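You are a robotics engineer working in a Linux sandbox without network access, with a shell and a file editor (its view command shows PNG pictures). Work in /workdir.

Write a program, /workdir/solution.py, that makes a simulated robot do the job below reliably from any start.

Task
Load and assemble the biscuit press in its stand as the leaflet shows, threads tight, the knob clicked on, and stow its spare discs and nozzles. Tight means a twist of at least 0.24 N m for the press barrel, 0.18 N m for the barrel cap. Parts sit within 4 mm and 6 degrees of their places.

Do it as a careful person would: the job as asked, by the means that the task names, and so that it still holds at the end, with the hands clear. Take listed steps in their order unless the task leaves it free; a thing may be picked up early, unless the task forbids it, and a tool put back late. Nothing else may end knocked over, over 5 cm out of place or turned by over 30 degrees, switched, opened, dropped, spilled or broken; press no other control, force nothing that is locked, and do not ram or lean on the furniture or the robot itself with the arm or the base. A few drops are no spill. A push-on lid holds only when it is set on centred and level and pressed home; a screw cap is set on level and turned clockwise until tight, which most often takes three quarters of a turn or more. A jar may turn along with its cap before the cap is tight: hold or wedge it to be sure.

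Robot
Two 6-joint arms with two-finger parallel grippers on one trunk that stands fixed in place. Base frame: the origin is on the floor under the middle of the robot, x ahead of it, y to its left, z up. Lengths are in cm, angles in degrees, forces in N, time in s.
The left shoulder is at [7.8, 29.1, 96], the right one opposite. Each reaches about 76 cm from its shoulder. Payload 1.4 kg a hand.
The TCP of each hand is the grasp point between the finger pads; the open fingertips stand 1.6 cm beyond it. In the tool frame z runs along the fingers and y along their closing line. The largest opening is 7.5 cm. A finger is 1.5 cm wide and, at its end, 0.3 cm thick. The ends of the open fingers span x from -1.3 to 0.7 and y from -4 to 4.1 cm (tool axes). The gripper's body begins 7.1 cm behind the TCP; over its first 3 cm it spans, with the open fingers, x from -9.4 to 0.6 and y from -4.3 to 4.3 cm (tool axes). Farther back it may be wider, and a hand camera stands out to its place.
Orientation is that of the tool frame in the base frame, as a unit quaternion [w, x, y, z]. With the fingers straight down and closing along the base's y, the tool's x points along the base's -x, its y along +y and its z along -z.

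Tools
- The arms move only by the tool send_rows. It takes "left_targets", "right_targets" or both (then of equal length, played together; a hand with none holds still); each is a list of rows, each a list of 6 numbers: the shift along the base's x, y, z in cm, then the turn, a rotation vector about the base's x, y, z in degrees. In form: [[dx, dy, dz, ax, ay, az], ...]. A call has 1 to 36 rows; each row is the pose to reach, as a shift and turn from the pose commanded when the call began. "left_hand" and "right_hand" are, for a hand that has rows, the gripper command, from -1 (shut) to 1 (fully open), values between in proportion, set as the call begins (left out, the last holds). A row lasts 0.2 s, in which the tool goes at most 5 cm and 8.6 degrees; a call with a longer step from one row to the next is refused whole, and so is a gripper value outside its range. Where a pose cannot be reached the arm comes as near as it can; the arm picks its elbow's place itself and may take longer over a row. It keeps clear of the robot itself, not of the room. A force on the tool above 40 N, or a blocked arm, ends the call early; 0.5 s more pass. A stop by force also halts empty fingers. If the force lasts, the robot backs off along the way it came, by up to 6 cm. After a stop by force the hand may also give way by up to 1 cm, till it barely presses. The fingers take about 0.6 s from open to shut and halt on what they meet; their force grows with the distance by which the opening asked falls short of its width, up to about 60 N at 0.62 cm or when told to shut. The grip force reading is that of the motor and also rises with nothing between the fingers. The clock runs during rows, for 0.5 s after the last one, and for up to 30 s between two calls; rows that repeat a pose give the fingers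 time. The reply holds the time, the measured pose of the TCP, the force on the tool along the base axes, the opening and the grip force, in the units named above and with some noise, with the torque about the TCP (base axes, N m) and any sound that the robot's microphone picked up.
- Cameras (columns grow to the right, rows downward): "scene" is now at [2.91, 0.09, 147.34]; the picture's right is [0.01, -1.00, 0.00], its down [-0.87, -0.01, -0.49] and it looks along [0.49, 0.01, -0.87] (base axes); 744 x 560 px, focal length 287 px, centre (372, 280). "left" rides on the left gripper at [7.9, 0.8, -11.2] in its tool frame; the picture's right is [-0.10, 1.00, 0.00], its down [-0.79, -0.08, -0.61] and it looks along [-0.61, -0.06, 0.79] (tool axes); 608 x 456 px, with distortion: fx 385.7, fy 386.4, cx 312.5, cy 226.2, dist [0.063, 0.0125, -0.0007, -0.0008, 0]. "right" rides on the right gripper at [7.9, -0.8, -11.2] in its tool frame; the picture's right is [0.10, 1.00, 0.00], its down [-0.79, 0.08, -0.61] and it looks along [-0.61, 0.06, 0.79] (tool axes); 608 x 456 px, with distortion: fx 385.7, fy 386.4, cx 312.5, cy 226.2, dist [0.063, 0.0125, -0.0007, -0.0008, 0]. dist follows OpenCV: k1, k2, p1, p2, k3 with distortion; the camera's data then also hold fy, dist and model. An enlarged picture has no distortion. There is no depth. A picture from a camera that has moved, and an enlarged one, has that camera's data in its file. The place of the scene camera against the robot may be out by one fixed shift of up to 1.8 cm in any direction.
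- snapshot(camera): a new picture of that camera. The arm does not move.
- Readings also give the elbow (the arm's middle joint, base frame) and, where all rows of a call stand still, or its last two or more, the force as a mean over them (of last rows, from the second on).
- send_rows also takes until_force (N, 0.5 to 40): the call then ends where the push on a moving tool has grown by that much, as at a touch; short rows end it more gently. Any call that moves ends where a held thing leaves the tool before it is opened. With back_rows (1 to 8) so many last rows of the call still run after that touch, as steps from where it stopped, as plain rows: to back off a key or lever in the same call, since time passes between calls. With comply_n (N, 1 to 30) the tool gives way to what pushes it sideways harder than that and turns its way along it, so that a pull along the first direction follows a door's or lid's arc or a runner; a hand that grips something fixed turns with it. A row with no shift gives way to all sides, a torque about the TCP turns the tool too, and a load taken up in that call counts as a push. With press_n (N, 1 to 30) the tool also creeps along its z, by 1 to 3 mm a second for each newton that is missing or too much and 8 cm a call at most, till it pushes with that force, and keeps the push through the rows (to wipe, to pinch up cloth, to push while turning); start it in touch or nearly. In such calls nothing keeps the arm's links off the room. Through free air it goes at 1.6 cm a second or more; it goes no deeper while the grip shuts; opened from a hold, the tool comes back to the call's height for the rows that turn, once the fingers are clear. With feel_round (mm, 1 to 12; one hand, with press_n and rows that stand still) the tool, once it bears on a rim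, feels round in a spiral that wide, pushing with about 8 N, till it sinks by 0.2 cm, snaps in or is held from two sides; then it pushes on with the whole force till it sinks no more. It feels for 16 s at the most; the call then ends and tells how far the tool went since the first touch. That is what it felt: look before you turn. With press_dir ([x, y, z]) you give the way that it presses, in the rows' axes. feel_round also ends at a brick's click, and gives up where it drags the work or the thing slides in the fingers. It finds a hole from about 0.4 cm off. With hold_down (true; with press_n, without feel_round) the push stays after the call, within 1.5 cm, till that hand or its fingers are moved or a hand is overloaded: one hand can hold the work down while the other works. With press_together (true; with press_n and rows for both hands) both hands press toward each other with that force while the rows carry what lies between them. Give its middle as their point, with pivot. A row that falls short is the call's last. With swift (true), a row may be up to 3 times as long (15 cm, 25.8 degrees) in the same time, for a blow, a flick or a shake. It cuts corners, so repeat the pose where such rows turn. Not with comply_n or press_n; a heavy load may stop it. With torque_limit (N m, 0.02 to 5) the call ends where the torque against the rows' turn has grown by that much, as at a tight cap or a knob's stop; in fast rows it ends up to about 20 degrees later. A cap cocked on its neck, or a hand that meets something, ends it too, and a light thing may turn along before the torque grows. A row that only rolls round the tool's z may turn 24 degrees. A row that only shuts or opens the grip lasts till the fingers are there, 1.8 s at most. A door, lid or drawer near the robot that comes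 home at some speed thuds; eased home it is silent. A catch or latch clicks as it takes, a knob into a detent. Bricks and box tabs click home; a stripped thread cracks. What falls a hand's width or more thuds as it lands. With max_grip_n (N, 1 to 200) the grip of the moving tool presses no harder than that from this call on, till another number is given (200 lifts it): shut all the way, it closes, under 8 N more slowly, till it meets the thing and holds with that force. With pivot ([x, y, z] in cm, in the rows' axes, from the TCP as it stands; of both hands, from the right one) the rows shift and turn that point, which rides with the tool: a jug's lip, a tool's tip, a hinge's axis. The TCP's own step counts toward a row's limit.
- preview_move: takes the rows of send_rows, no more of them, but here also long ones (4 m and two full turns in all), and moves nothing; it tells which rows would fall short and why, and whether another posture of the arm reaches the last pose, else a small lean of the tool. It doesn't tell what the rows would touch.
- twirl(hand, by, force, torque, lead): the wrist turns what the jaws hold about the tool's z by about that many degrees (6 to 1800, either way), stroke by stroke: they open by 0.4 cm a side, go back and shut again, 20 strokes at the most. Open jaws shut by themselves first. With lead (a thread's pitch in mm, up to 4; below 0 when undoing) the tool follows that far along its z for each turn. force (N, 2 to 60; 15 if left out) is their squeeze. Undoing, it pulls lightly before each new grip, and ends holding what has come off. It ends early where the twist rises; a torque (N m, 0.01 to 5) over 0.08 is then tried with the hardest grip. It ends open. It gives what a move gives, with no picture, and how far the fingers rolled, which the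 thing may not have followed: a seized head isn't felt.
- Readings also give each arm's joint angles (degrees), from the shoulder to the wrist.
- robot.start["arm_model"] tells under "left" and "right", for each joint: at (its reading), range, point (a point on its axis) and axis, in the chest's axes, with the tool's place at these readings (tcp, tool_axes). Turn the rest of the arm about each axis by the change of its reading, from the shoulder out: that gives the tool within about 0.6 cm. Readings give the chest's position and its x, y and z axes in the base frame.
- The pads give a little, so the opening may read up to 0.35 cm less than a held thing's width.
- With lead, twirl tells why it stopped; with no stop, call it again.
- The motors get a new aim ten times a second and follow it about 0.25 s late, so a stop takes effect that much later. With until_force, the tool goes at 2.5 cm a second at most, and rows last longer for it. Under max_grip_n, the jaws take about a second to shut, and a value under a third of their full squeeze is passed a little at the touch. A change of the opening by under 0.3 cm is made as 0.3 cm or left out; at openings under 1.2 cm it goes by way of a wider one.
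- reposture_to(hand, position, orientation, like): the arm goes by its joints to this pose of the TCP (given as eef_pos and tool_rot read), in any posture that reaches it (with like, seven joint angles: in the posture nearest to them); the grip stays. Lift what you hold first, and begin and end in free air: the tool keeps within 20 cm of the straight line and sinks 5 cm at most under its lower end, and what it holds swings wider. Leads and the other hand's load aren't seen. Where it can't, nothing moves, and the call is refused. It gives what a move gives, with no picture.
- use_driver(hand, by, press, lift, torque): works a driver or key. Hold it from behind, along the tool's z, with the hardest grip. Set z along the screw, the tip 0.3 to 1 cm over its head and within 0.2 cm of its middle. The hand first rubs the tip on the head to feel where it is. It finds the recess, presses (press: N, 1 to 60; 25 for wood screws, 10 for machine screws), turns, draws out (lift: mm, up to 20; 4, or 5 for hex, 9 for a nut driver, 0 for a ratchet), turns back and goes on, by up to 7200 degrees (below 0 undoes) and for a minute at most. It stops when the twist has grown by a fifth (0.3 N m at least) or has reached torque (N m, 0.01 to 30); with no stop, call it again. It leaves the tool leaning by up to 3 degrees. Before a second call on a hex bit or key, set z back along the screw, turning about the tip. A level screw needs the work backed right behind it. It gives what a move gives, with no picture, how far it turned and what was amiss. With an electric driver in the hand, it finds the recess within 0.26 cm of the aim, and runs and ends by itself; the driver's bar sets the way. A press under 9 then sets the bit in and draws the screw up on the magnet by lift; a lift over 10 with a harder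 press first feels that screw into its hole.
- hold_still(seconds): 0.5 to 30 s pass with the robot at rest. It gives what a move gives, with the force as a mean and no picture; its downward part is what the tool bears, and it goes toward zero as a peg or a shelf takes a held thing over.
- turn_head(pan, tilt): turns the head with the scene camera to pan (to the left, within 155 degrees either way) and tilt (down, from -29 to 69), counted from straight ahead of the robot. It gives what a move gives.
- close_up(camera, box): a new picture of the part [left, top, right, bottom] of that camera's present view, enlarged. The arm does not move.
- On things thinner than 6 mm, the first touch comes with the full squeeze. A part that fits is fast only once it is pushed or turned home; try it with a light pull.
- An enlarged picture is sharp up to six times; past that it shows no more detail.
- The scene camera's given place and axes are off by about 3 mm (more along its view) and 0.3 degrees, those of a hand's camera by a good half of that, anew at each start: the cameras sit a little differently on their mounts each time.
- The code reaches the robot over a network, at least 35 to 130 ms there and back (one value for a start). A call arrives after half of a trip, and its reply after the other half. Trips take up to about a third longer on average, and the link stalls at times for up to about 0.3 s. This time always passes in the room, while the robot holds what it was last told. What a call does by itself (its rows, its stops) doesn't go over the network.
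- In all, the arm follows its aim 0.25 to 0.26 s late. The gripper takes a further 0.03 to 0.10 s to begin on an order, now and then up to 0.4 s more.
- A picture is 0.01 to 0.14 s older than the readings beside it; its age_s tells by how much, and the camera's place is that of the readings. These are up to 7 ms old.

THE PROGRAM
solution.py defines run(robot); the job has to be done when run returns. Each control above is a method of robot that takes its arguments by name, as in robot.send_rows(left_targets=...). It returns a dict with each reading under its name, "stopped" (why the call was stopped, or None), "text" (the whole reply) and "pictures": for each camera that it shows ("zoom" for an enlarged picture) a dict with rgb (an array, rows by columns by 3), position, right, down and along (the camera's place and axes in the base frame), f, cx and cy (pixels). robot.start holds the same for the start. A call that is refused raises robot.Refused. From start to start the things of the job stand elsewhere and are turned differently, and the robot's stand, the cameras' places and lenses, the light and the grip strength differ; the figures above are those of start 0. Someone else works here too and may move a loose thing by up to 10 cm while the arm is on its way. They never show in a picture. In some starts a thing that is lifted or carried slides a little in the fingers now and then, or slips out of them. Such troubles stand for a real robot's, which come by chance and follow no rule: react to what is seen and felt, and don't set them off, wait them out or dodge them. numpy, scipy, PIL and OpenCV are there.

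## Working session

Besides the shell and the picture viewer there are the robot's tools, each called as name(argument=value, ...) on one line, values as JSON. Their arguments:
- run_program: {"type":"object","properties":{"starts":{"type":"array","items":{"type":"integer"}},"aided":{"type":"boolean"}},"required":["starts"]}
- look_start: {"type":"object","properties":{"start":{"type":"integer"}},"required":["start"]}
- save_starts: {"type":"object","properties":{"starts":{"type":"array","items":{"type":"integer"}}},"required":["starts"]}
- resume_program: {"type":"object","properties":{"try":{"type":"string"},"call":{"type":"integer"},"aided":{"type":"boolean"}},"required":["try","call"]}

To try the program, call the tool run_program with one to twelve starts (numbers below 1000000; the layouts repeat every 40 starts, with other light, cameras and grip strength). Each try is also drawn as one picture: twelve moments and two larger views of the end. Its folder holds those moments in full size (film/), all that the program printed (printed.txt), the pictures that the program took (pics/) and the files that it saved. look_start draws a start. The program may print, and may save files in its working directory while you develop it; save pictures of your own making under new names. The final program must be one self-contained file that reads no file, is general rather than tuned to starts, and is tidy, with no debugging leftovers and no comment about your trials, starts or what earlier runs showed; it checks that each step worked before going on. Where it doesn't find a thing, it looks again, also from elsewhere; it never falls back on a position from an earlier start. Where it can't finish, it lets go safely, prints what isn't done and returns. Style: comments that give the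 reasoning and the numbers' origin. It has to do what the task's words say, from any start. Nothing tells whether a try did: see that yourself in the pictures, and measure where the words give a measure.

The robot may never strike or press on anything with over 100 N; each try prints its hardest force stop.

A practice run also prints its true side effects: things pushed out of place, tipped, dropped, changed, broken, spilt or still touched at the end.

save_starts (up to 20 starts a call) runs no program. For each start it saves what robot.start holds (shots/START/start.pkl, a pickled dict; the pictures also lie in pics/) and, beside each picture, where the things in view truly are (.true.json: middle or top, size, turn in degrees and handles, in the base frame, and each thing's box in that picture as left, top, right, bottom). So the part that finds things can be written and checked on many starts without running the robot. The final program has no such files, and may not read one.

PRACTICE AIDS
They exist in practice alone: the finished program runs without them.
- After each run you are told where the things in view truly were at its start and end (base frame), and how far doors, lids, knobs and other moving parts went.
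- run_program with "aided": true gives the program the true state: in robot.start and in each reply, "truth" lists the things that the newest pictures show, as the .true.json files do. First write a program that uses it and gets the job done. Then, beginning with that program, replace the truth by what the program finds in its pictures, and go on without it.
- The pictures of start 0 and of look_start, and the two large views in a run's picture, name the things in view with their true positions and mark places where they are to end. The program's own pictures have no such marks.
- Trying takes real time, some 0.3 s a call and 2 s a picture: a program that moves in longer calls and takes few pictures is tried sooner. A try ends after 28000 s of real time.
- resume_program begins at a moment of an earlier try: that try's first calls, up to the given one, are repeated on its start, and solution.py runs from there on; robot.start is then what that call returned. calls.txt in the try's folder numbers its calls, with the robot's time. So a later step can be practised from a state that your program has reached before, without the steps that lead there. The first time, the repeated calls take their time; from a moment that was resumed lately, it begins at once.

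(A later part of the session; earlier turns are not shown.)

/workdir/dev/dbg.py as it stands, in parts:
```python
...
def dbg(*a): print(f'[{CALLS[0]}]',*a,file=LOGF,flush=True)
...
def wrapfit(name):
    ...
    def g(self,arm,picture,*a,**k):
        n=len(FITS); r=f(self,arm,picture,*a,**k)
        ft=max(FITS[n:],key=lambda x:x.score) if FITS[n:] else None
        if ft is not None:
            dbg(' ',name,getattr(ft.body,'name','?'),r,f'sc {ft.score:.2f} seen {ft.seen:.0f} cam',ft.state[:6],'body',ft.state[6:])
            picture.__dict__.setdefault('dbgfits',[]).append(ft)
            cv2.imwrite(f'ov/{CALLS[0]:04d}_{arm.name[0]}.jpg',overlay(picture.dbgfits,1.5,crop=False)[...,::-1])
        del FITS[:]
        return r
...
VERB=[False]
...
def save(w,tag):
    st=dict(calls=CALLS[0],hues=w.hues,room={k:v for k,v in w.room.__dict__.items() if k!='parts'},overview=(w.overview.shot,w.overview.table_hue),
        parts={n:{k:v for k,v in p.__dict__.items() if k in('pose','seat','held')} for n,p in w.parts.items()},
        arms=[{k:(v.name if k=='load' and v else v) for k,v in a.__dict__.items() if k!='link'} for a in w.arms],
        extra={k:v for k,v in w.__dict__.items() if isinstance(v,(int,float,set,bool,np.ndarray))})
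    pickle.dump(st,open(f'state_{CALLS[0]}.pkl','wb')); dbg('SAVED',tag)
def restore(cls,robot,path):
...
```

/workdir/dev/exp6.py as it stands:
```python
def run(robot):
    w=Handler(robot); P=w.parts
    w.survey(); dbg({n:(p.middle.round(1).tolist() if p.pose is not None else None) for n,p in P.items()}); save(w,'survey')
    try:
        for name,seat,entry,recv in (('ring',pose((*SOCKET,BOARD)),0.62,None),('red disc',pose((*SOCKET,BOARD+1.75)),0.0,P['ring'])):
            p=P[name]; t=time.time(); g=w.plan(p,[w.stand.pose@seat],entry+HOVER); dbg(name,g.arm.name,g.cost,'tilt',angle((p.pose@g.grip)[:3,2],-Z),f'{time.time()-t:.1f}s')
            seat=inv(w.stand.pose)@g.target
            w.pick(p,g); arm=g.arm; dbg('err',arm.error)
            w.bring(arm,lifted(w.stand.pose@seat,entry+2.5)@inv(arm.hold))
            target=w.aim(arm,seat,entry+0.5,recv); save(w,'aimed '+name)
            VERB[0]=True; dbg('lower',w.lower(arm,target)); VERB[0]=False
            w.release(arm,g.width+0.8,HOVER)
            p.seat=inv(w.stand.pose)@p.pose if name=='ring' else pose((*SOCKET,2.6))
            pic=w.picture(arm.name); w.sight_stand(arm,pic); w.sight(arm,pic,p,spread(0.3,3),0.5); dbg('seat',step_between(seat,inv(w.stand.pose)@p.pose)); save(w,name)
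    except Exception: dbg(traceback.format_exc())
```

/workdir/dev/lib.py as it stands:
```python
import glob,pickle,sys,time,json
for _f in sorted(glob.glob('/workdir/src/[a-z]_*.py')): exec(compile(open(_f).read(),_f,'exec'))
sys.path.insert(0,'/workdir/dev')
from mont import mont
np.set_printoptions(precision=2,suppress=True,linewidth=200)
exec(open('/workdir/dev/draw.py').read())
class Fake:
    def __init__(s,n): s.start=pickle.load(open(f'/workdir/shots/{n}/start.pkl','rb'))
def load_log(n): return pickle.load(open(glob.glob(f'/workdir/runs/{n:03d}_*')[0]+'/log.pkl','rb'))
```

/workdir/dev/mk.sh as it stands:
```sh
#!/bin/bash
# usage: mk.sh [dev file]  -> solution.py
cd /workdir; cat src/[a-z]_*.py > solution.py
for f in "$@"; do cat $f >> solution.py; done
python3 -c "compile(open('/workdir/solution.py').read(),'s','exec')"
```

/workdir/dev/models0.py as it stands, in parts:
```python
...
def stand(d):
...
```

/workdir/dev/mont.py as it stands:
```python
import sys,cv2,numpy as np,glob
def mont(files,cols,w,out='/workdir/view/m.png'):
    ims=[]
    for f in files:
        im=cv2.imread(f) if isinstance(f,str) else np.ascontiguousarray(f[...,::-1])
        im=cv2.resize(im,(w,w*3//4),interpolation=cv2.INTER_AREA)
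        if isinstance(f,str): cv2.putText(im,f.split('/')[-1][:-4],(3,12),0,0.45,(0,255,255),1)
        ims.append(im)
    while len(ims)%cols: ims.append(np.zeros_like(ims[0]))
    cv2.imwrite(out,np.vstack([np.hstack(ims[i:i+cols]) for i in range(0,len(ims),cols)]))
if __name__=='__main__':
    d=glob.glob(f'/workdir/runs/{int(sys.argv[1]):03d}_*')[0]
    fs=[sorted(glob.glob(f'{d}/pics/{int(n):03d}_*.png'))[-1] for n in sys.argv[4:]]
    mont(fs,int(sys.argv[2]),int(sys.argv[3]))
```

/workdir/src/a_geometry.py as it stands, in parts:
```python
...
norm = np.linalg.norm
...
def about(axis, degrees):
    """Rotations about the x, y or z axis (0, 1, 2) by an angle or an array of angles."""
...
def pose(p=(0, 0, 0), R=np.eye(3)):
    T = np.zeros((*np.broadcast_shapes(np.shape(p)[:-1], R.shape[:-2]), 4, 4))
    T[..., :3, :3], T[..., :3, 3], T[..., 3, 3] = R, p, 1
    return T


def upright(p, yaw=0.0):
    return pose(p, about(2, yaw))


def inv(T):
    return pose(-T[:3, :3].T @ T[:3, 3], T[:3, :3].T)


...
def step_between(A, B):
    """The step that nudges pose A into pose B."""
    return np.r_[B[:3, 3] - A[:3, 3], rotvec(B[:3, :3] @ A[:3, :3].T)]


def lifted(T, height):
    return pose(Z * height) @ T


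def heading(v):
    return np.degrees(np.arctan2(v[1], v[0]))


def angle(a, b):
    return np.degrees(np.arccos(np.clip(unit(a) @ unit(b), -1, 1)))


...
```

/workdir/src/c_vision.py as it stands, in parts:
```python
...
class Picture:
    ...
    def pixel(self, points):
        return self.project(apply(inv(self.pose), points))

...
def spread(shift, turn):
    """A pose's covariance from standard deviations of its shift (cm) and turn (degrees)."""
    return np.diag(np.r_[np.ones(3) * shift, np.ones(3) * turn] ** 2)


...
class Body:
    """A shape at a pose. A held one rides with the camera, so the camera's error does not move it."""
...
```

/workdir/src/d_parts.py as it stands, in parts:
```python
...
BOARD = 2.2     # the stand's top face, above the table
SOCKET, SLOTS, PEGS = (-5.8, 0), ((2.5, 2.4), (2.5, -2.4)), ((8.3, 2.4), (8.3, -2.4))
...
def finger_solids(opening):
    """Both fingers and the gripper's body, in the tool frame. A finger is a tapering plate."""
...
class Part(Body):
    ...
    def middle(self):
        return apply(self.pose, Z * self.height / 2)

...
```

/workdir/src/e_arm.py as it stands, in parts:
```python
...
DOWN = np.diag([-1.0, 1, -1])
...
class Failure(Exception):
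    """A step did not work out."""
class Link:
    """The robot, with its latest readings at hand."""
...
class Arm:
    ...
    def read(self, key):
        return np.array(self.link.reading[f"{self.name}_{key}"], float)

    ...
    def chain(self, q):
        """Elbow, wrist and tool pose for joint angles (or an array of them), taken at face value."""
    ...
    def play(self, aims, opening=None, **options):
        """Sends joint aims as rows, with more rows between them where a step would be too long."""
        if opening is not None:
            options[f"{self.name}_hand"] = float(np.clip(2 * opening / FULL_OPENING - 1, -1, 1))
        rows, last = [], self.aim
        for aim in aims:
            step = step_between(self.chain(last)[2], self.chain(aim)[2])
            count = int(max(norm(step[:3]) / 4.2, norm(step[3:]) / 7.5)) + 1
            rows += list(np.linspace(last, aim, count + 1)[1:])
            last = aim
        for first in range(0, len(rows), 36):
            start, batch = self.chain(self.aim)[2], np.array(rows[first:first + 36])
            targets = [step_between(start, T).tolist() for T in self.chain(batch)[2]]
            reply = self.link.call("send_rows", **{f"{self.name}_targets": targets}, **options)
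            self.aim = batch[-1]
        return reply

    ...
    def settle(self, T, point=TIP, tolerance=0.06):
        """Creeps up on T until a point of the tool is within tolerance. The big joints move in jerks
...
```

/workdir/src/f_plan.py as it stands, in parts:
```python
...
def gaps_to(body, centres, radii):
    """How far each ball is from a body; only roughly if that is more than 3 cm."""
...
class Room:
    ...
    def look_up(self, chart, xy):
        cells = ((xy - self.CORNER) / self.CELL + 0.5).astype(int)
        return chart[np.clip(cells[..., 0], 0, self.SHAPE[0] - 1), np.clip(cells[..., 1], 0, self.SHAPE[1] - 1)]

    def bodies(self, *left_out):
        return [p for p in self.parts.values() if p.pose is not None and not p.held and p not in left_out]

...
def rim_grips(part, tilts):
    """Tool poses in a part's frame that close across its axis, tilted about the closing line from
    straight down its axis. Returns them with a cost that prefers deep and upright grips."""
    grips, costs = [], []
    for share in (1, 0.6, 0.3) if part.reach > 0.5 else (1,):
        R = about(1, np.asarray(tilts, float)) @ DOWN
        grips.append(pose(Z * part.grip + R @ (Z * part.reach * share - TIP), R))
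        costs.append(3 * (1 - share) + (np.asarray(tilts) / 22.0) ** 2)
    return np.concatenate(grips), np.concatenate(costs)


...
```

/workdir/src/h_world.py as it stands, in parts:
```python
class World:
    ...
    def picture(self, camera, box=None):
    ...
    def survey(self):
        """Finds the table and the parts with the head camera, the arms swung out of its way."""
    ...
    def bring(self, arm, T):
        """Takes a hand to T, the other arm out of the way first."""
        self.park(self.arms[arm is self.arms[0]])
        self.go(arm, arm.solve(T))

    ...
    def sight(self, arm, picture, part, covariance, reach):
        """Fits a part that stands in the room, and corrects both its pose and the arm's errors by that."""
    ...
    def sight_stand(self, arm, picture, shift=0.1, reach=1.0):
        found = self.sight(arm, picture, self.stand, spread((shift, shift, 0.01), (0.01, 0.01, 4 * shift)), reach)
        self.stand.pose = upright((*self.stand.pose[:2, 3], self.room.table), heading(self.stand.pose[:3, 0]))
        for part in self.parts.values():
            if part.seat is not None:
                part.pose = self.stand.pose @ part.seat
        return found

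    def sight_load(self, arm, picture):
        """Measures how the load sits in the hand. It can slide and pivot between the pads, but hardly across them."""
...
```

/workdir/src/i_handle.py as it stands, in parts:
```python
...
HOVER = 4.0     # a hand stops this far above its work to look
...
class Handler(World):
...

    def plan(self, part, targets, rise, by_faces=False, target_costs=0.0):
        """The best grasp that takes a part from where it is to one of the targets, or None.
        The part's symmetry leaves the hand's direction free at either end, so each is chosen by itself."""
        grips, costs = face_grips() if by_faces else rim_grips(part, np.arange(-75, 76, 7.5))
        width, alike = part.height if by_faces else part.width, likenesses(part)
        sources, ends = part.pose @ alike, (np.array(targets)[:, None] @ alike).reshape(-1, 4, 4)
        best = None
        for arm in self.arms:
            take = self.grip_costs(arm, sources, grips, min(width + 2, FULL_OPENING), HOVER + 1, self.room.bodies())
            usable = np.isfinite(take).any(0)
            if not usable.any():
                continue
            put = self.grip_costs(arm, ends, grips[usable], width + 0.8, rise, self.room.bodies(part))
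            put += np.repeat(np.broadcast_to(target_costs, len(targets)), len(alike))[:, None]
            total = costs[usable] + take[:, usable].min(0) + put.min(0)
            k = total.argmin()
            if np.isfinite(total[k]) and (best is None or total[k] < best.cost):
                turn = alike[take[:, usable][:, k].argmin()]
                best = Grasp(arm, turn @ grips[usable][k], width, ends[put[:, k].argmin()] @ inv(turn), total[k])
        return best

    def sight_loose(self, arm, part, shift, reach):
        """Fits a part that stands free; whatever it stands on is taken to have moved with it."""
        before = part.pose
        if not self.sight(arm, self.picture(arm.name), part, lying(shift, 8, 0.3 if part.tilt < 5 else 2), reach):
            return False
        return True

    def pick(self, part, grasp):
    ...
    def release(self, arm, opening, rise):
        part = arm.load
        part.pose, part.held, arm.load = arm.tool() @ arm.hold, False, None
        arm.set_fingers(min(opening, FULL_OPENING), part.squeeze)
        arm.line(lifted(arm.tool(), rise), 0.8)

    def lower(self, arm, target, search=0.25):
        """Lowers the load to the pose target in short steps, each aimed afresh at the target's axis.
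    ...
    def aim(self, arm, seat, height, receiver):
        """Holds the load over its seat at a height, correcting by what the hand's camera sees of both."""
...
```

```bash
cd /workdir && cat runs/010_start9/dbg.txt; cat > dev/ov.py <<'E'
import sys,glob
sys.path.insert(0,'/workdir/dev')
from mont import mont
d=glob.glob(f'/workdir/runs/{int(sys.argv[1]):03d}_*')[0]
fs=sorted(glob.glob(d+'/ov/*.jpg'))
if len(sys.argv)>4: fs=[f for f in fs if any(int(a.split('-')[0])<=int(f.split('/')[-1][:4])<=int(a.split('-')[-1]) for a in sys.argv[4:])]
mont(fs,int(sys.argv[2]),int(sys.argv[3]))
E
python3 dev/ov.py 10 2 560
```

```text
[8] {'stand': [45.6, -2.2, 75.6], 'drying block': [43.3, -22.2, 75.0], 'saucer': [30.2, 9.8, 74.2], 'ring': [30.6, 21.6, 74.5], 'cap': [32.4, 34.0, 74.4], 'barrel': [42.0, 19.3, 75.6], 'dough': [30.2, 9.8, 76.6], 'plunger': [49.1, 24.2, 78.3], 'knob': [34.7, 0.3, 75.1], 'red disc': [43.1, -18.4, 76.0], 'blue disc': [41.1, -25.7, 77.0], 'yellow disc': [45.5, -25.6, 77.0], 'first nozzle': [31.7, -7.9, 75.6], 'second nozzle': [26.8, -15.4, 75.6]}
[8] SAVED survey
[8] ring left 0.27930086619350813 tilt 0.15350824849834074 0.0s
[12]   sight stand True sc 0.86 seen 214 cam [-0.1  -0.04 -0.13  0.08  0.2   0.06] body [ 0.  0.  0. -0. -0. -0.]
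[13]   fingers 7.5 -> 7.5 0.0
[15]   sight ring True sc 0.79 seen 67 cam [ 0.12  0.07  0.04 -0.16 -0.1  -0.02] body [-0.63  0.05 -0.    0.09  0.05 -0.19]
[17]   settle 2 calls, miss [-0.07 -0.06  0.14] [ 0.21  0.02 -0.41]
[19]   sight ring True sc 0.69 seen 76 cam [ 0.04  0.04 -0.   -0.14 -0.09 -0.01] body [-0.05 -0.   -0.    0.1   0.07  0.07]
[23]   settle 4 calls, miss [ 0.02  0.   -0.  ] [ 0.06 -0.04 -0.02]
[24]   fingers 0 -> 6.37 25.2
[24] Traceback (most recent call last):
  File "solution.py", line 1376, in run
    w.pick(p,g); arm=g.arm; dbg('err',arm.error)
    ~~~~~~^^^^^
  File "solution.py", line 1261, in pick
    raise Failure(f"the fingers did not close on the {part.name}")
<run_path>.Failure: the fingers did not close on the ring
```

View /workdir/view/m.png

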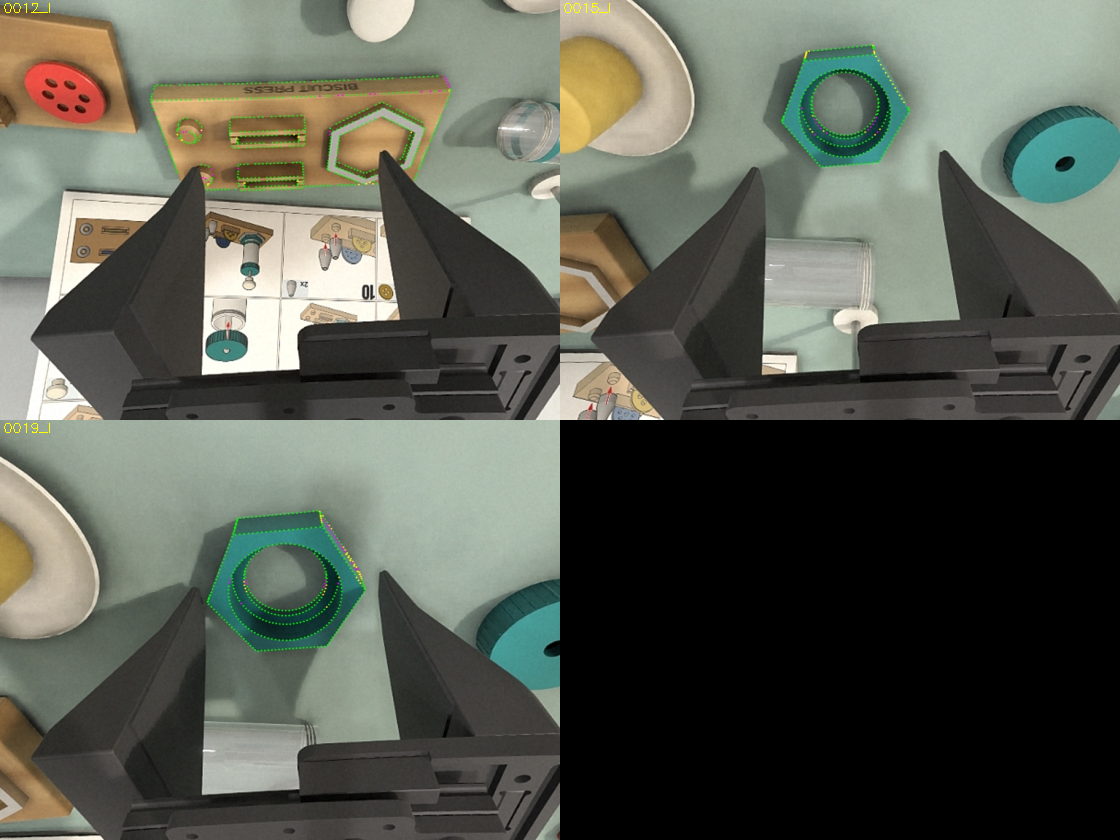

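```bash
cd /workdir && python3 - <<'E'
s=open('src/f_plan.py').read()
s=s.replace("R = about(1, np.asarray(tilts, float)) @ DOWN\n","R = about(2, 90) @ about(1, np.asarray(tilts, float)) @ DOWN        # closing along x, across the ring's flats\n")
open('src/f_plan.py','w').write(s)
s=open('dev/dbg.py').read()
s=s.replace("n=len(FITS); r=f(","del FITS[:]; n=0; r=f(")
s+='''
def begin(cls,robot):
    if robot.start['t']>0:
        path=open('/workdir/dev/resume.txt').read().strip(); return restore(cls,robot,glob.glob('/workdir/runs/'+path)[0])
    w=cls(robot); w.survey(); dbg({n:(p.middle.round(1).tolist() if p.pose is not None else None) for n,p in w.parts.items()}); save(w,'survey'); return w
'''
open('dev/dbg.py','w').write(s)
s=open('dev/exp6.py').read()
s=s.replace(s[s.index("    w=Handler"):s.index("    try:")],"    w=begin(Handler,robot); P=w.parts\n")
open('dev/exp6.py','w').write(s)
E
dev/mk.sh dev/dbg.py dev/exp6.py; echo '010_*/state_8.pkl' > dev/resume.txt; cut -c1-100 runs/010_start9/calls.txt | head -12
```

```text
1 3.2 s send_rows
2 6.5 s send_rows
3 7.7 s turn_head
4 7.7 s snapshot
5 7.8 s close_up
6 7.9 s close_up
7 8.0 s close_up
8 8.1 s close_up
9 31.2 s send_rows
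10 31.2 s snapshot
11 37.3 s send_rows
12 37.3 s snapshot
```

resume_program(try="010_start9", call=8, aided=true)

```text
start 9: the program ran to its end; ended at 70 s after 33 calls; force stops 0; side effects: none; picture: runs/011_start9/film.png
truly, at the start (base frame, cm): press stand middle [44.6, -1.9, 74.9], turned -80.0 degrees; six-sided end ring middle [29.5, 21.8, 73.8], turned 70.0 degrees; pattern disc middle [42.0, -18.1, 75.4], turned -87.0 degrees; pattern disc middle [44.4, -25.3, 76.4], turned -87.0 degrees; pattern disc middle [40.1, -25.5, 76.4], turned -87.0 degrees; chilled dough roll middle [29.1, 10.0, 75.9], turned 93.0 degrees; plunger middle [47.8, 24.3, 77.6], turned 13.0 degrees; piping nozzle middle [30.6, -7.6, 74.9], turned -70.0 degrees; piping nozzle middle [25.8, -15.2, 74.9], turned 140.0 degrees; press barrel middle [40.6, 19.6, 75.3], turned 91.0 degrees; barrel cap middle [31.3, 34.1, 73.7], turned 106.0 degrees; plunger knob middle [33.6, 0.5, 74.4], turned -49.0 degrees; saucer middle [29.1, 10.0, 73.6], turned 93.0 degrees; drying block middle [42.2, -21.9, 74.4], turned -87.0 degrees; pineapple biscuit middle [33.2, 48.6, 74.5], turned 170.0 degrees; pineapple biscuit middle [27.3, 48.6, 74.5], turned -70.0 degrees
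truly, at the end (base frame, cm): press stand middle [44.6, -1.9, 74.9], turned -80.0 degrees; six-sided end ring middle [43.6, 3.7, 76.0], turned -20.0 degrees; pattern disc middle [42.0, -18.1, 75.4], turned -87.0 degrees; pattern disc middle [44.4, -25.3, 76.4], turned -87.0 degrees; pattern disc middle [40.1, -25.5, 76.4], turned -87.0 degrees; chilled dough roll middle [29.1, 10.0, 75.9], turned 93.0 degrees; plunger middle [47.8, 24.3, 77.6], turned 13.0 degrees; piping nozzle middle [30.6, -7.6, 74.9], turned -70.0 degrees; piping nozzle middle [25.8, -15.2, 74.9], turned 140.0 degrees; press barrel middle [40.6, 19.6, 75.3], turned 91.0 degrees; barrel cap middle [31.3, 34.1, 73.7], turned 106.0 degrees; plunger knob middle [33.6, 0.5, 74.4], turned -49.0 degrees; pineapple biscuit middle [27.3, 48.6, 74.5], turned -70.0 degrees; pineapple biscuit middle [27.3, 54.5, 74.5], turned -110.0 degrees; pineapple biscuit middle [33.2, 48.6, 74.5], turned 170.0 degrees; pineapple biscuit middle [33.2, 54.5, 74.5], turned 130.0 degrees
```

```bash
cd /workdir && cat runs/011_start9/dbg.txt; python3 dev/ov.py 11 2 560 20-40
```

```text
[8] ring left 0.24621733195655265 tilt 0.15350824849834074 0.0s
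[10]   sight stand True sc 0.64 seen 212 cam [1.67 0.02 0.41 2.4  1.19 0.01] body [-0.  0. -0. -0. -0. -0.]
[12]   sight stand True sc 0.85 seen 213 cam [-0.1  -0.02 -0.2   0.06  0.27  0.09] body [ 0.  0.  0. -0. -0. -0.]
[13]   fingers 7.5 -> 7.5 0.0
[15]   sight ring True sc 0.71 seen 75 cam [ 0.17  0.04  0.09 -0.01  0.02 -0.  ] body [-0.5   0.06 -0.    0.02  0.   -0.12]
[17]   settle 2 calls, miss [-0.11 -0.02  0.07] [ 0.    0.26 -0.58]
[19]   sight ring True sc 0.79 seen 67 cam [ 0.05 -0.01 -0.    0.08 -0.03 -0.  ] body [-0.02  0.   -0.   -0.06  0.03  0.07]
[21]   settle 2 calls, miss [-0.02 -0.05  0.1 ] [ 0.2  -0.52  0.29]
[22]   fingers 0 -> 5.52 22.2
[23] err [-0.79  0.31  0.36  1.71  0.7  -0.82  1.29 -0.66  0.71  0.   -0.   -0.    0.03 -0.01  0.01]
[25]   sight stand True sc 0.68 seen 123 cam [ 0.22 -0.09  0.04  0.36  0.67  0.08] body [-0.03 -0.   -0.   -0.   -0.    0.01]
[25]   sight_load ring True sc 0.65 seen 66 cam [-0. -0.  0. -0.  0. -0.] body [ 0.08  0.03 -0.02  0.13  0.01 -0.02]
[27]   settle 2 calls, miss [-0.03 -0.02 -0.01] [ 0.07  0.04 -0.07]
[28]   sight stand True sc 0.73 seen 96 cam [ 0.11  0.08 -0.06  0.04  0.3   0.04] body [-0.04 -0.07  0.   -0.   -0.   -0.03]
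[28]   sight_load ring True sc 0.58 seen 66 cam [-0.  0.  0.  0.  0.  0.] body [ 0.   -0.01 -0.01 -0.02 -0.25 -0.14]
[32]   settle 4 calls, miss [0.02 0.01 0.07] [ 0.38 -0.22  0.1 ]
[32] SAVED aimed ring
[33]    line miss [-0.04 -0.01 -0.07  0.08  0.04  0.01] F [-0.3  1.2  0.6] M [-0.02 -0.01  0.  ]
[34]    line miss [-0.03 -0.12  0.02  0.21  0.19 -0.09] F [-0.8  1.1  0.9] M [-0.04 -0.01  0.02]
[35]    line miss [-0.04 -0.01 -0.09  0.08  0.04  0.01] F [ 1.5 -0.9 -0.2] M [ 0.04  0.03 -0.01]
[36]    line miss [-0.11  0.05 -0.26  0.21  0.19  0.01] F [-0.7  0.3  1.3] M [-0.04  0.05 -0.01]
[36] lower True
[37]   fingers 6.3999999999999995 -> 6.42 0.1
[39]   sight stand True sc 0.68 seen 125 cam [ 0.   -0.05 -0.01  0.18  0.1  -0.03] body [ 0.03  0.01  0.   -0.   -0.    0.05]
[39]   sight ring True sc 0.55 seen 62 cam [ 0. -0.  0. -0. -0. -0.] body [-0.05  0.04  0.01 -0.01  1.22 -0.06]
[39] seat [ 0.03  0.06  0.07 -1.06 -0.04 -0.06]
[39] SAVED ring
[39] red disc right 0.9454820226959749 tilt 2.0765432666527865 0.1s
[40] Traceback (most recent call last):
  File "solution.py", line 1380, in run
    w.pick(p,g); arm=g.arm; dbg('err',arm.error)
    ~~~~~~^^^^^
  File "solution.py", line 1250, in pick
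    self.calibrate(arm)
    ~~~~~~~~~~~~~~^^^^^
  File "solution.py", line 1188, in calibrate
    self.bring(arm, tools[best])
    ~~~~~~~~~~^^^^^^^^^^^^^^^^^^
  File "solution.py", line 1133, in bring
    self.go(arm, arm.solve(T))
    ~~~~~~~^^^^^^^^^^^^^^^^^^^
  File "solution.py", line 1123, in go
    if arm.follow(path)["stopped"]:
       ~~~~~~~~~~^^^^^^
  File "solution.py", line 770, in follow
    reply = self.play(aims + [aims[-1]] * 2 + [self.rest(at)], **options)
  File "solution.py", line 746, in play
    reply = self.link.call("send_rows", **{f"{self.name}_targets": targets}, **options)
  File "solution.py", line 1314, in call
    r=_call(self,control,**k)
  File "solution.py", line 649, in call
    reply = getattr(self.robot, control)(**arguments)
           ~~~~~~~~~~~~^^
Refused: row 13 steps farther than a row can; nothing moved
```

View /workdir/view/m.png

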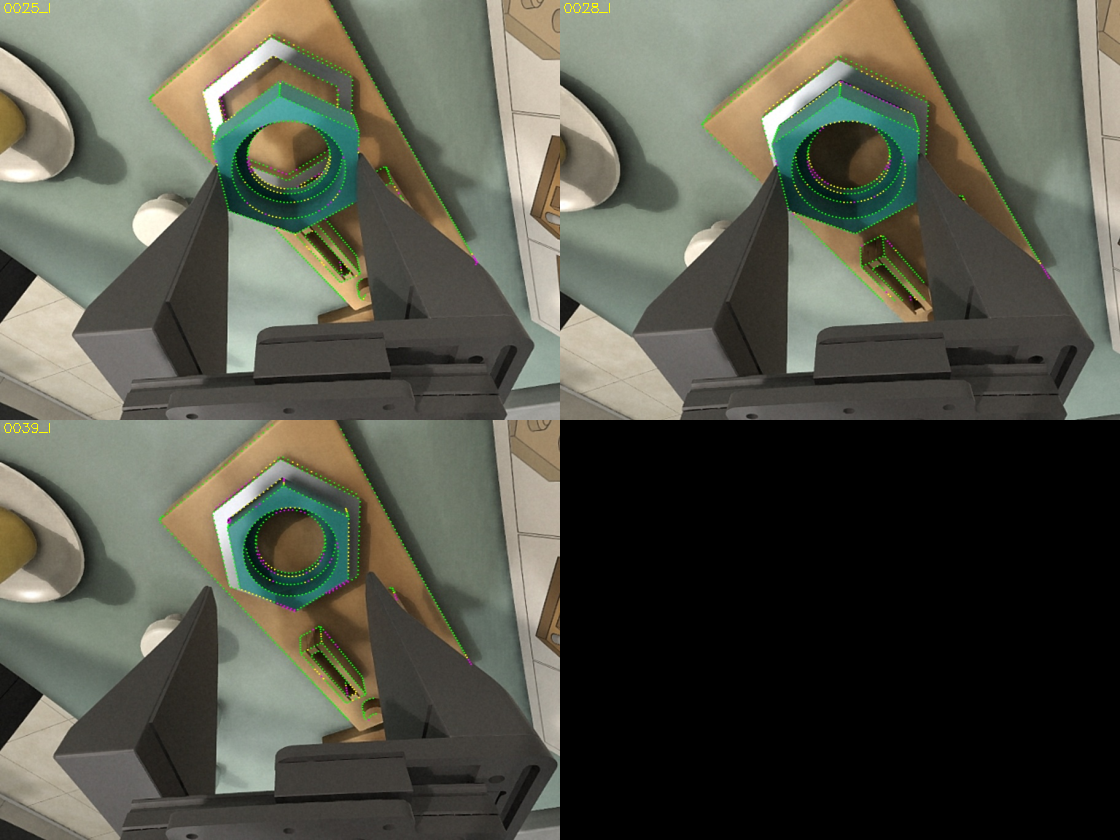

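```bash
cd /workdir && python3 - <<'E'
s=open('src/e_arm.py').read()
s=s.replace('''            step = step_between(self.chain(last)[2], self.chain(aim)[2])
            count = int(max(norm(step[:3]) / 4.2, norm(step[3:]) / 7.5)) + 1
''','''            tenths = self.chain(np.linspace(last, aim, 11))[2]
            steps = np.array([step_between(a, b) for a, b in zip(tenths, tenths[1:])]) * 10
            count = int(max(norm(steps[:, :3], axis=1).max() / 4.5, norm(steps[:, 3:], axis=1).max() / 8)) + 1
''')
open('src/e_arm.py','w').write(s)
s=open('src/i_handle.py').read()
s=s.replace('''    def plan(self, part, targets, rise, by_faces=False, target_costs=0.0):''','''    def plan(self, part, source, targets, rise, tilt=45, by_faces=False, target_costs=0.0):''')
s=s.replace("takes a part from where it is to one","takes a part from the source pose to one")
s=s.replace("np.arange(-75, 76, 7.5)","np.arange(-tilt, tilt + 1, 7.5)").replace("sources, ends = part.pose @ alike,","sources, ends = source @ alike,")
s=s.replace("HOVER + 1, self.room.bodies())","HOVER + 1, others + [Body(part.solids, source)])").replace("rise, self.room.bodies(part))","rise, others)").replace("        best = None\n","        best, others = None, self.room.bodies(part)\n")
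s=s.replace('''    def sight_loose(''','''    def free_spots(self, part):
        """Upright poses on bare table, well apart from each other and from all things."""
        room = self.room
        xy = np.stack(np.meshgrid(np.arange(24, 62, 2.0), np.arange(-36, 42, 2.0)), -1).reshape(-1, 2)
        points = np.c_[xy, np.full(len(xy), room.table + 0.3)]
        space = np.min([gaps_to(body, points, np.zeros(len(xy))) for body in room.bodies(part)] + [room.look_up(room.bare, xy)], axis=0)
        worth = np.minimum(space - part.radius, 5) - 0.06 * norm(xy - (part.middle + self.stand.middle)[:2] / 2, axis=1)
        worth[space < part.radius + 1.2] = -np.inf
        spots = []
        while len(spots) < 14 and np.isfinite(worth.max()):
            spots.append(pose((*xy[worth.argmax()], room.table)))
            worth[norm(xy - spots[-1][:2, 3], axis=1) < 7] = -np.inf
        return spots

    def stage(self, part, target, rise):
        """Stands a part upright on a free spot from which a hand can take it on to the target."""
        spots = self.free_spots(part)
        onward = [self.plan(part, spot, [target], rise) for spot in spots]
        grasp = self.plan(part, part.pose, spots, HOVER, 75, target_costs=[g.cost if g else np.inf for g in onward])
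        if grasp is None:
            raise Failure(f"no hand can take the {part.name} where it lies")
        arm = grasp.arm
        self.pick(part, grasp)
        self.bring(arm, lifted(grasp.target, 2) @ inv(arm.hold))
        if not self.sight_load(arm, self.picture(arm.name)):
            raise Failure(f"the {part.name} is not in the hand as it was")
        arm.settle(lifted(grasp.target, 0.8) @ inv(arm.hold), tolerance=0.15)
        self.lower(arm, lifted(grasp.target, -0.3), 0)
        self.release(arm, grasp.width + 1.5, HOVER)
        part.pose = upright((*part.pose[:2, 3], self.room.table), heading(part.pose[:3, 0]))

    def sight_loose(''')
open('src/i_handle.py','w').write(s)
E
cat > dev/exp6.py <<'E'
def put(w,name,seat,entry,recv,tilt=45):
    p=w.parts[name]; t=time.time(); g=w.plan(p,p.pose,[w.stand.pose@seat],entry+HOVER,tilt); dbg(name,g.arm.name,g.cost,'tilt',angle((p.pose@g.grip)[:3,2],-Z),f'{time.time()-t:.1f}s')
    seat=inv(w.stand.pose)@g.target
    w.pick(p,g); arm=g.arm; dbg('err',arm.error)
    w.bring(arm,lifted(w.stand.pose@seat,entry+2.5)@inv(arm.hold))
    target=w.aim(arm,seat,entry+0.5,recv); w.target=target; save(w,'aimed '+name)
    VERB[0]=True; dbg('lower',w.lower(arm,target)); VERB[0]=False; save(w,'lowered '+name)
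    return arm,p,g,seat
def check(w,arm,p,seat):
    p.seat=seat; pic=w.picture(arm.name); w.sight_stand(arm,pic); w.sight(arm,pic,p,spread(0.3,3),0.5); dbg('seat',step_between(seat,inv(w.stand.pose)@p.pose)); save(w,p.name)
def run(robot):
    w=begin(Handler,robot); P=w.parts
    try:
        arm,p,g,seat=put(w,'red disc',pose((*SOCKET,BOARD+1.65)),0.0,P['ring'])
        w.release(arm,g.width+0.8,HOVER); check(w,arm,p,pose((*SOCKET,2.6)))
        t=time.time(); w.stage(P['barrel'],w.stand.pose@pose((*SOCKET,3.0)),5); dbg('staged',time.time()-t); save(w,'staged')
        arm,p,g,seat=put(w,'barrel',pose((*SOCKET,3.0)),0.8,P['ring'])
    except Exception: dbg(traceback.format_exc())
E
dev/mk.sh dev/dbg.py dev/exp6.py; echo '011_*/state_39.pkl' > dev/resume.txt
```

```text
(no output)
```

resume_program(try="011_start9", call=39, aided=true)

```text
start 9: the program ran to its end; ended at 64 s after 0 calls; force stops 0; side effects: none; picture: runs/012_start9/film.png
truly, at the start (base frame, cm): press stand middle [44.6, -1.9, 74.9], turned -80.0 degrees; six-sided end ring middle [29.5, 21.8, 73.8], turned 70.0 degrees; pattern disc middle [42.0, -18.1, 75.4], turned -87.0 degrees; pattern disc middle [44.4, -25.3, 76.4], turned -87.0 degrees; pattern disc middle [40.1, -25.5, 76.4], turned -87.0 degrees; chilled dough roll middle [29.1, 10.0, 75.9], turned 93.0 degrees; plunger middle [47.8, 24.3, 77.6], turned 13.0 degrees; piping nozzle middle [30.6, -7.6, 74.9], turned -70.0 degrees; piping nozzle middle [25.8, -15.2, 74.9], turned 140.0 degrees; press barrel middle [40.6, 19.6, 75.3], turned 91.0 degrees; barrel cap middle [31.3, 34.1, 73.7], turned 106.0 degrees; plunger knob middle [33.6, 0.5, 74.4], turned -49.0 degrees; saucer middle [29.1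, 10.0, 73.6], turned 93.0 degrees; drying block middle [42.2, -21.9, 74.4], turned -87.0 degrees; pineapple biscuit middle [33.2, 48.6, 74.5], turned 170.0 degrees; pineapple biscuit middle [27.3, 48.6, 74.5], turned -70.0 degrees
truly, at the end (base frame, cm): press stand middle [44.6, -1.9, 74.9], turned -80.0 degrees; six-sided end ring middle [43.6, 3.7, 76.0], turned -20.0 degrees; pattern disc middle [42.0, -18.1, 75.4], turned -87.0 degrees; pattern disc middle [44.4, -25.3, 76.4], turned -87.0 degrees; pattern disc middle [40.1, -25.5, 76.4], turned -87.0 degrees; chilled dough roll middle [29.1, 10.0, 75.9], turned 93.0 degrees; piping nozzle middle [30.6, -7.6, 74.9], turned -70.0 degrees; piping nozzle middle [25.8, -15.2, 74.9], turned 140.0 degrees; press barrel middle [40.6, 19.6, 75.3], turned 91.0 degrees; plunger knob middle [33.6, 0.5, 74.4], turned -49.0 degrees; saucer middle [29.1, 10.0, 73.6], turned 93.0 degrees; leaflet middle [63.8, -1.4, 86.3], turned -89.0 degrees; drying block middle [42.2, -21.9, 74.4], turned -87.0 degrees
```

```bash
cd /workdir && cat runs/012_start9/dbg.txt; python3 dev/ov.py 12 4 380
```

```text
[39] Traceback (most recent call last):
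  File "solution.py", line 1419, in run
    arm,p,g,seat=put(w,'red disc',pose((*SOCKET,BOARD+1.65)),0.0,P['ring'])
                 ~~~^^^^^^^^^^^^^^^^^^^^^^^^^^^^^^^^^^^^^^^^^^^^^^^^^^^^^^^
  File "solution.py", line 1407, in put
    p=w.parts[name]; t=time.time(); g=w.plan(p,p.pose,[w.stand.pose@seat],entry+HOVER,tilt); dbg(name,g.arm.name,g.cost,'tilt',angle((p.pose@g.grip)[:3,2],-Z),f'{time.time()-t:.1f}s')
                                                                                                      ^^^^^
AttributeError: 'NoneType' object has no attribute 'arm'
Traceback (most recent call last):
  File "/workdir/dev/ov.py", line 7, in <module>
    mont(fs,int(sys.argv[2]),int(sys.argv[3]))
    ~~~~^^^^^^^^^^^^^^^^^^^^^^^^^^^^^^^^^^^^^^
  File "/workdir/dev/mont.py", line 10, in mont
    cv2.imwrite(out,np.vstack([np.hstack(ims[i:i+cols]) for i in range(0,len(ims),cols)]))
                    ~~~~~~~~~^^^^^^^^^^^^^^^^^^^^^^^^^^^^^^^^^^^^^^^^^^^^^^^^^^^^^^^^^^^^
ValueError: need at least one array to concatenate
```

View /workdir/view/m.png

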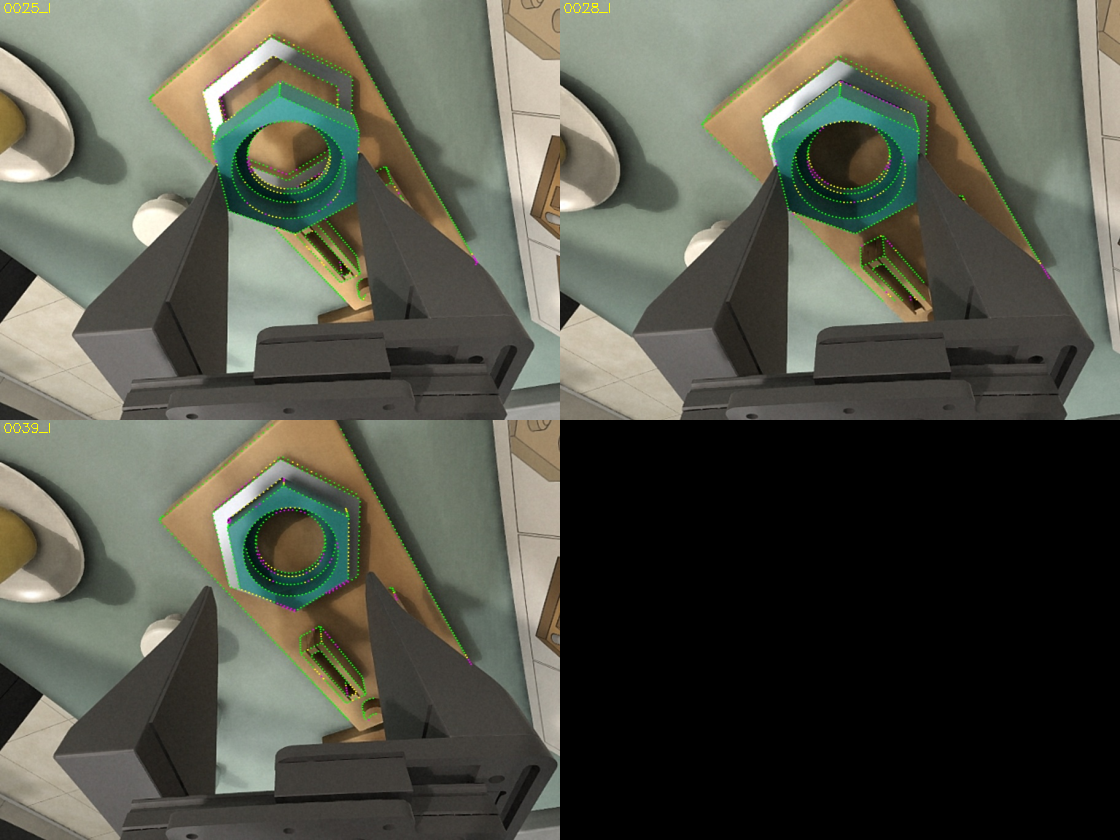

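```bash
cd /workdir && sed -i "s/g=w.plan(p,p.pose,\[w.stand.pose@seat\],entry+HOVER,tilt)/up=0.4*(name=='red disc'); g=w.plan(p,p.pose,[lifted(w.stand.pose@seat,up)],entry+HOVER,tilt)/; s/seat=inv(w.stand.pose)@g.target/seat=inv(w.stand.pose)@lifted(g.target,-up)/" dev/exp6.py && dev/mk.sh dev/dbg.py dev/exp6.py
```

```text
(no output)
```

resume_program(try="011_start9", call=39, aided=true)

```text
start 9: the program ran to its end; ended at 105 s after 18 calls; force stops 0; side effects: none; picture: runs/013_start9/film.png
truly, at the start (base frame, cm): press stand middle [44.6, -1.9, 74.9], turned -80.0 degrees; six-sided end ring middle [29.5, 21.8, 73.8], turned 70.0 degrees; pattern disc middle [42.0, -18.1, 75.4], turned -87.0 degrees; pattern disc middle [44.4, -25.3, 76.4], turned -87.0 degrees; pattern disc middle [40.1, -25.5, 76.4], turned -87.0 degrees; chilled dough roll middle [29.1, 10.0, 75.9], turned 93.0 degrees; plunger middle [47.8, 24.3, 77.6], turned 13.0 degrees; piping nozzle middle [30.6, -7.6, 74.9], turned -70.0 degrees; piping nozzle middle [25.8, -15.2, 74.9], turned 140.0 degrees; press barrel middle [40.6, 19.6, 75.3], turned 91.0 degrees; barrel cap middle [31.3, 34.1, 73.7], turned 106.0 degrees; plunger knob middle [33.6, 0.5, 74.4], turned -49.0 degrees; saucer middle [29.1, 10.0, 73.6], turned 93.0 degrees; drying block middle [42.2, -21.9, 74.4], turned -87.0 degrees; pineapple biscuit middle [33.2, 48.6, 74.5], turned 170.0 degrees; pineapple biscuit middle [27.3, 48.6, 74.5], turned -70.0 degrees
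truly, at the end (base frame, cm): press stand middle [44.6, -1.9, 74.9], turned -80.0 degrees; six-sided end ring middle [43.6, 3.7, 76.0], turned -20.0 degrees; pattern disc middle [41.8, -17.2, 75.4], turned -95.0 degrees; pattern disc middle [44.4, -25.3, 76.4], turned -87.0 degrees; pattern disc middle [40.1, -25.5, 76.4], turned -87.0 degrees; chilled dough roll middle [29.1, 10.0, 75.9], turned 93.0 degrees; plunger middle [47.8, 24.3, 77.6], turned 13.0 degrees; piping nozzle middle [30.6, -7.6, 74.9], turned -70.0 degrees; piping nozzle middle [25.8, -15.2, 74.9], turned 140.0 degrees; press barrel middle [40.6, 19.6, 75.3], turned 91.0 degrees; barrel cap middle [31.3, 34.1, 73.7], turned 106.0 degrees; plunger knob middle [33.6, 0.5, 74.4], turned -49.0 degrees; drying block middle [42.2, -21.9, 74.4], turned -87.0 degrees; leaflet middle [63.8, -1.4, 86.3], turned -89.0 degrees; pineapple biscuit middle [27.3, 48.6, 74.5], turned -70.0 degrees; pineapple biscuit middle [27.3, 54.5, 74.5], turned -110.0 degrees
```

```bash
cd /workdir && cat runs/013_start9/dbg.txt; python3 dev/ov.py 13 4 380
```

```text
[39] red disc right 0.24938839798416734 tilt 2.0765432666527865 0.1s
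[42]   sight stand True sc 0.79 seen 157 cam [ 1.15 -0.53 -0.34 -2.47  2.33  2.2 ] body [-0.  0. -0.  0. -0. -0.]
[44]   sight stand True sc 0.71 seen 164 cam [ 0.47 -0.06 -0.52  0.02  1.18 -0.33] body [-0.   -0.    0.   -0.   -0.    0.01]
[45]   fingers 6.4 -> 6.39 0.2
[47]   sight red disc True sc 0.51 seen 20 cam [ 0.16 -0.    0.09  0.03  0.15  0.  ] body [-0.96 -0.12 -0.   -0.02 -0.07 -1.68]
[48]   settle 1 calls, miss [-0.05 -0.09 -0.12] [ 0.06 -0.09  0.03]
[50]   sight red disc True sc 0.66 seen 21 cam [-0.08 -0.07  0.04  0.2  -0.33 -0.  ] body [-0.07  0.   -0.01 -0.14  0.2   5.24]
[56]   settle 6 calls, miss [-0.04  0.03  0.03] [-0.22  0.18  0.17]
[57]   fingers 0 -> 0.0 28.6
[57] Traceback (most recent call last):
  File "solution.py", line 1419, in run
    arm,p,g,seat=put(w,'red disc',pose((*SOCKET,BOARD+1.65)),0.0,P['ring'])
                 ~~~^^^^^^^^^^^^^^^^^^^^^^^^^^^^^^^^^^^^^^^^^^^^^^^^^^^^^^^
  File "solution.py", line 1409, in put
    w.pick(p,g); arm=g.arm; dbg('err',arm.error)
    ~~~~~~^^^^^
  File "solution.py", line 1293, in pick
    raise Failure(f"the fingers did not close on the {part.name}")
<run_path>.Failure: the fingers did not close on the red disc
```

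View /workdir/view/m.png

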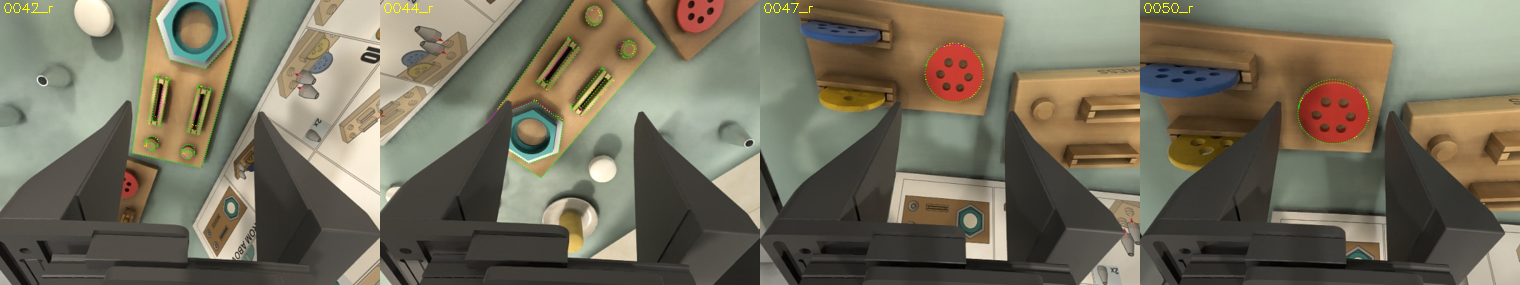

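View /workdir/runs/013_start9/ov/0050_r.jpg

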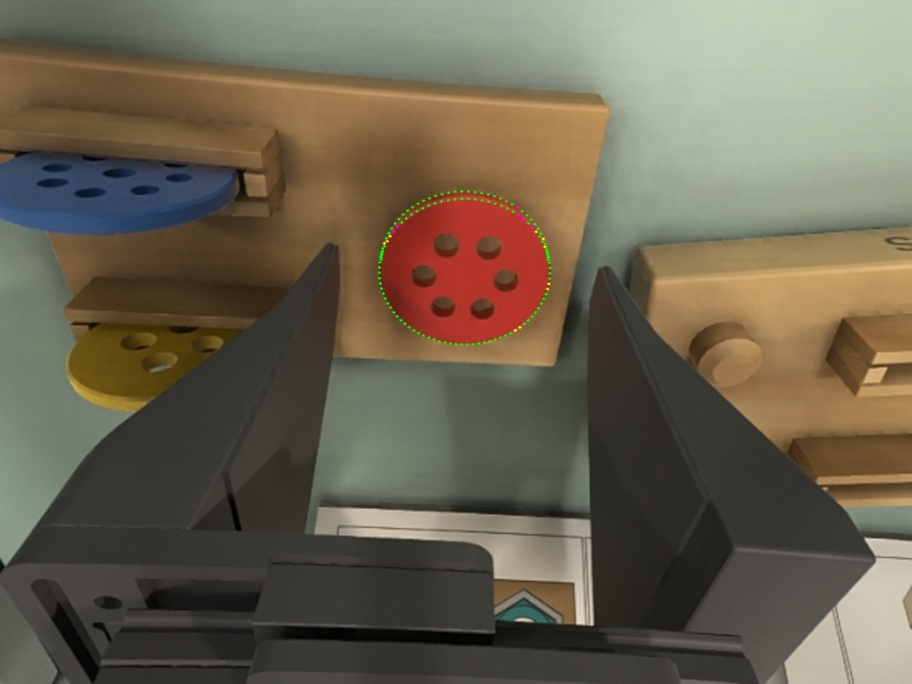

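```bash
cd /workdir && cat > dev/an17.py <<'E'
exec(open('dev/lib.py').read())
ms=[];ims=[]
for n in range(40):
    L=Link(Fake(n))
    for nm in('left','right'):
        a=Arm(L,nm); ms.append(np.r_[a.mount[:3,3]*[1,-a.side,1],a.opening])
        if nm=='right' and n in(0,5,9,14):
            p=Picture(L.reading['pictures'][nm]); p.pose=a.mount
            im=cv2.resize(p.shot['rgb'],None,fx=2,fy=2,interpolation=cv2.INTER_CUBIC)
            for s in finger_solids(7.5)[1:]:
                for c in p.pixel(s.corners): cv2.circle(im,tuple(int(v) for v in (c+.5)*2),2,(255,0,255),-1)
            ims.append(im[220:,:][:692,:])
ms=np.array(ms);print(ms.mean(0),ms.std(0))
cv2.imwrite('view/m.png',cv2.resize(np.vstack(ims[1:3]),None,fx=.85,fy=.85)[...,::-1])
E
python3 dev/an17.py
```

```text
[  7.9    0.78 -11.27   7.5 ] [0.03 0.03 0.1  0.01]
```

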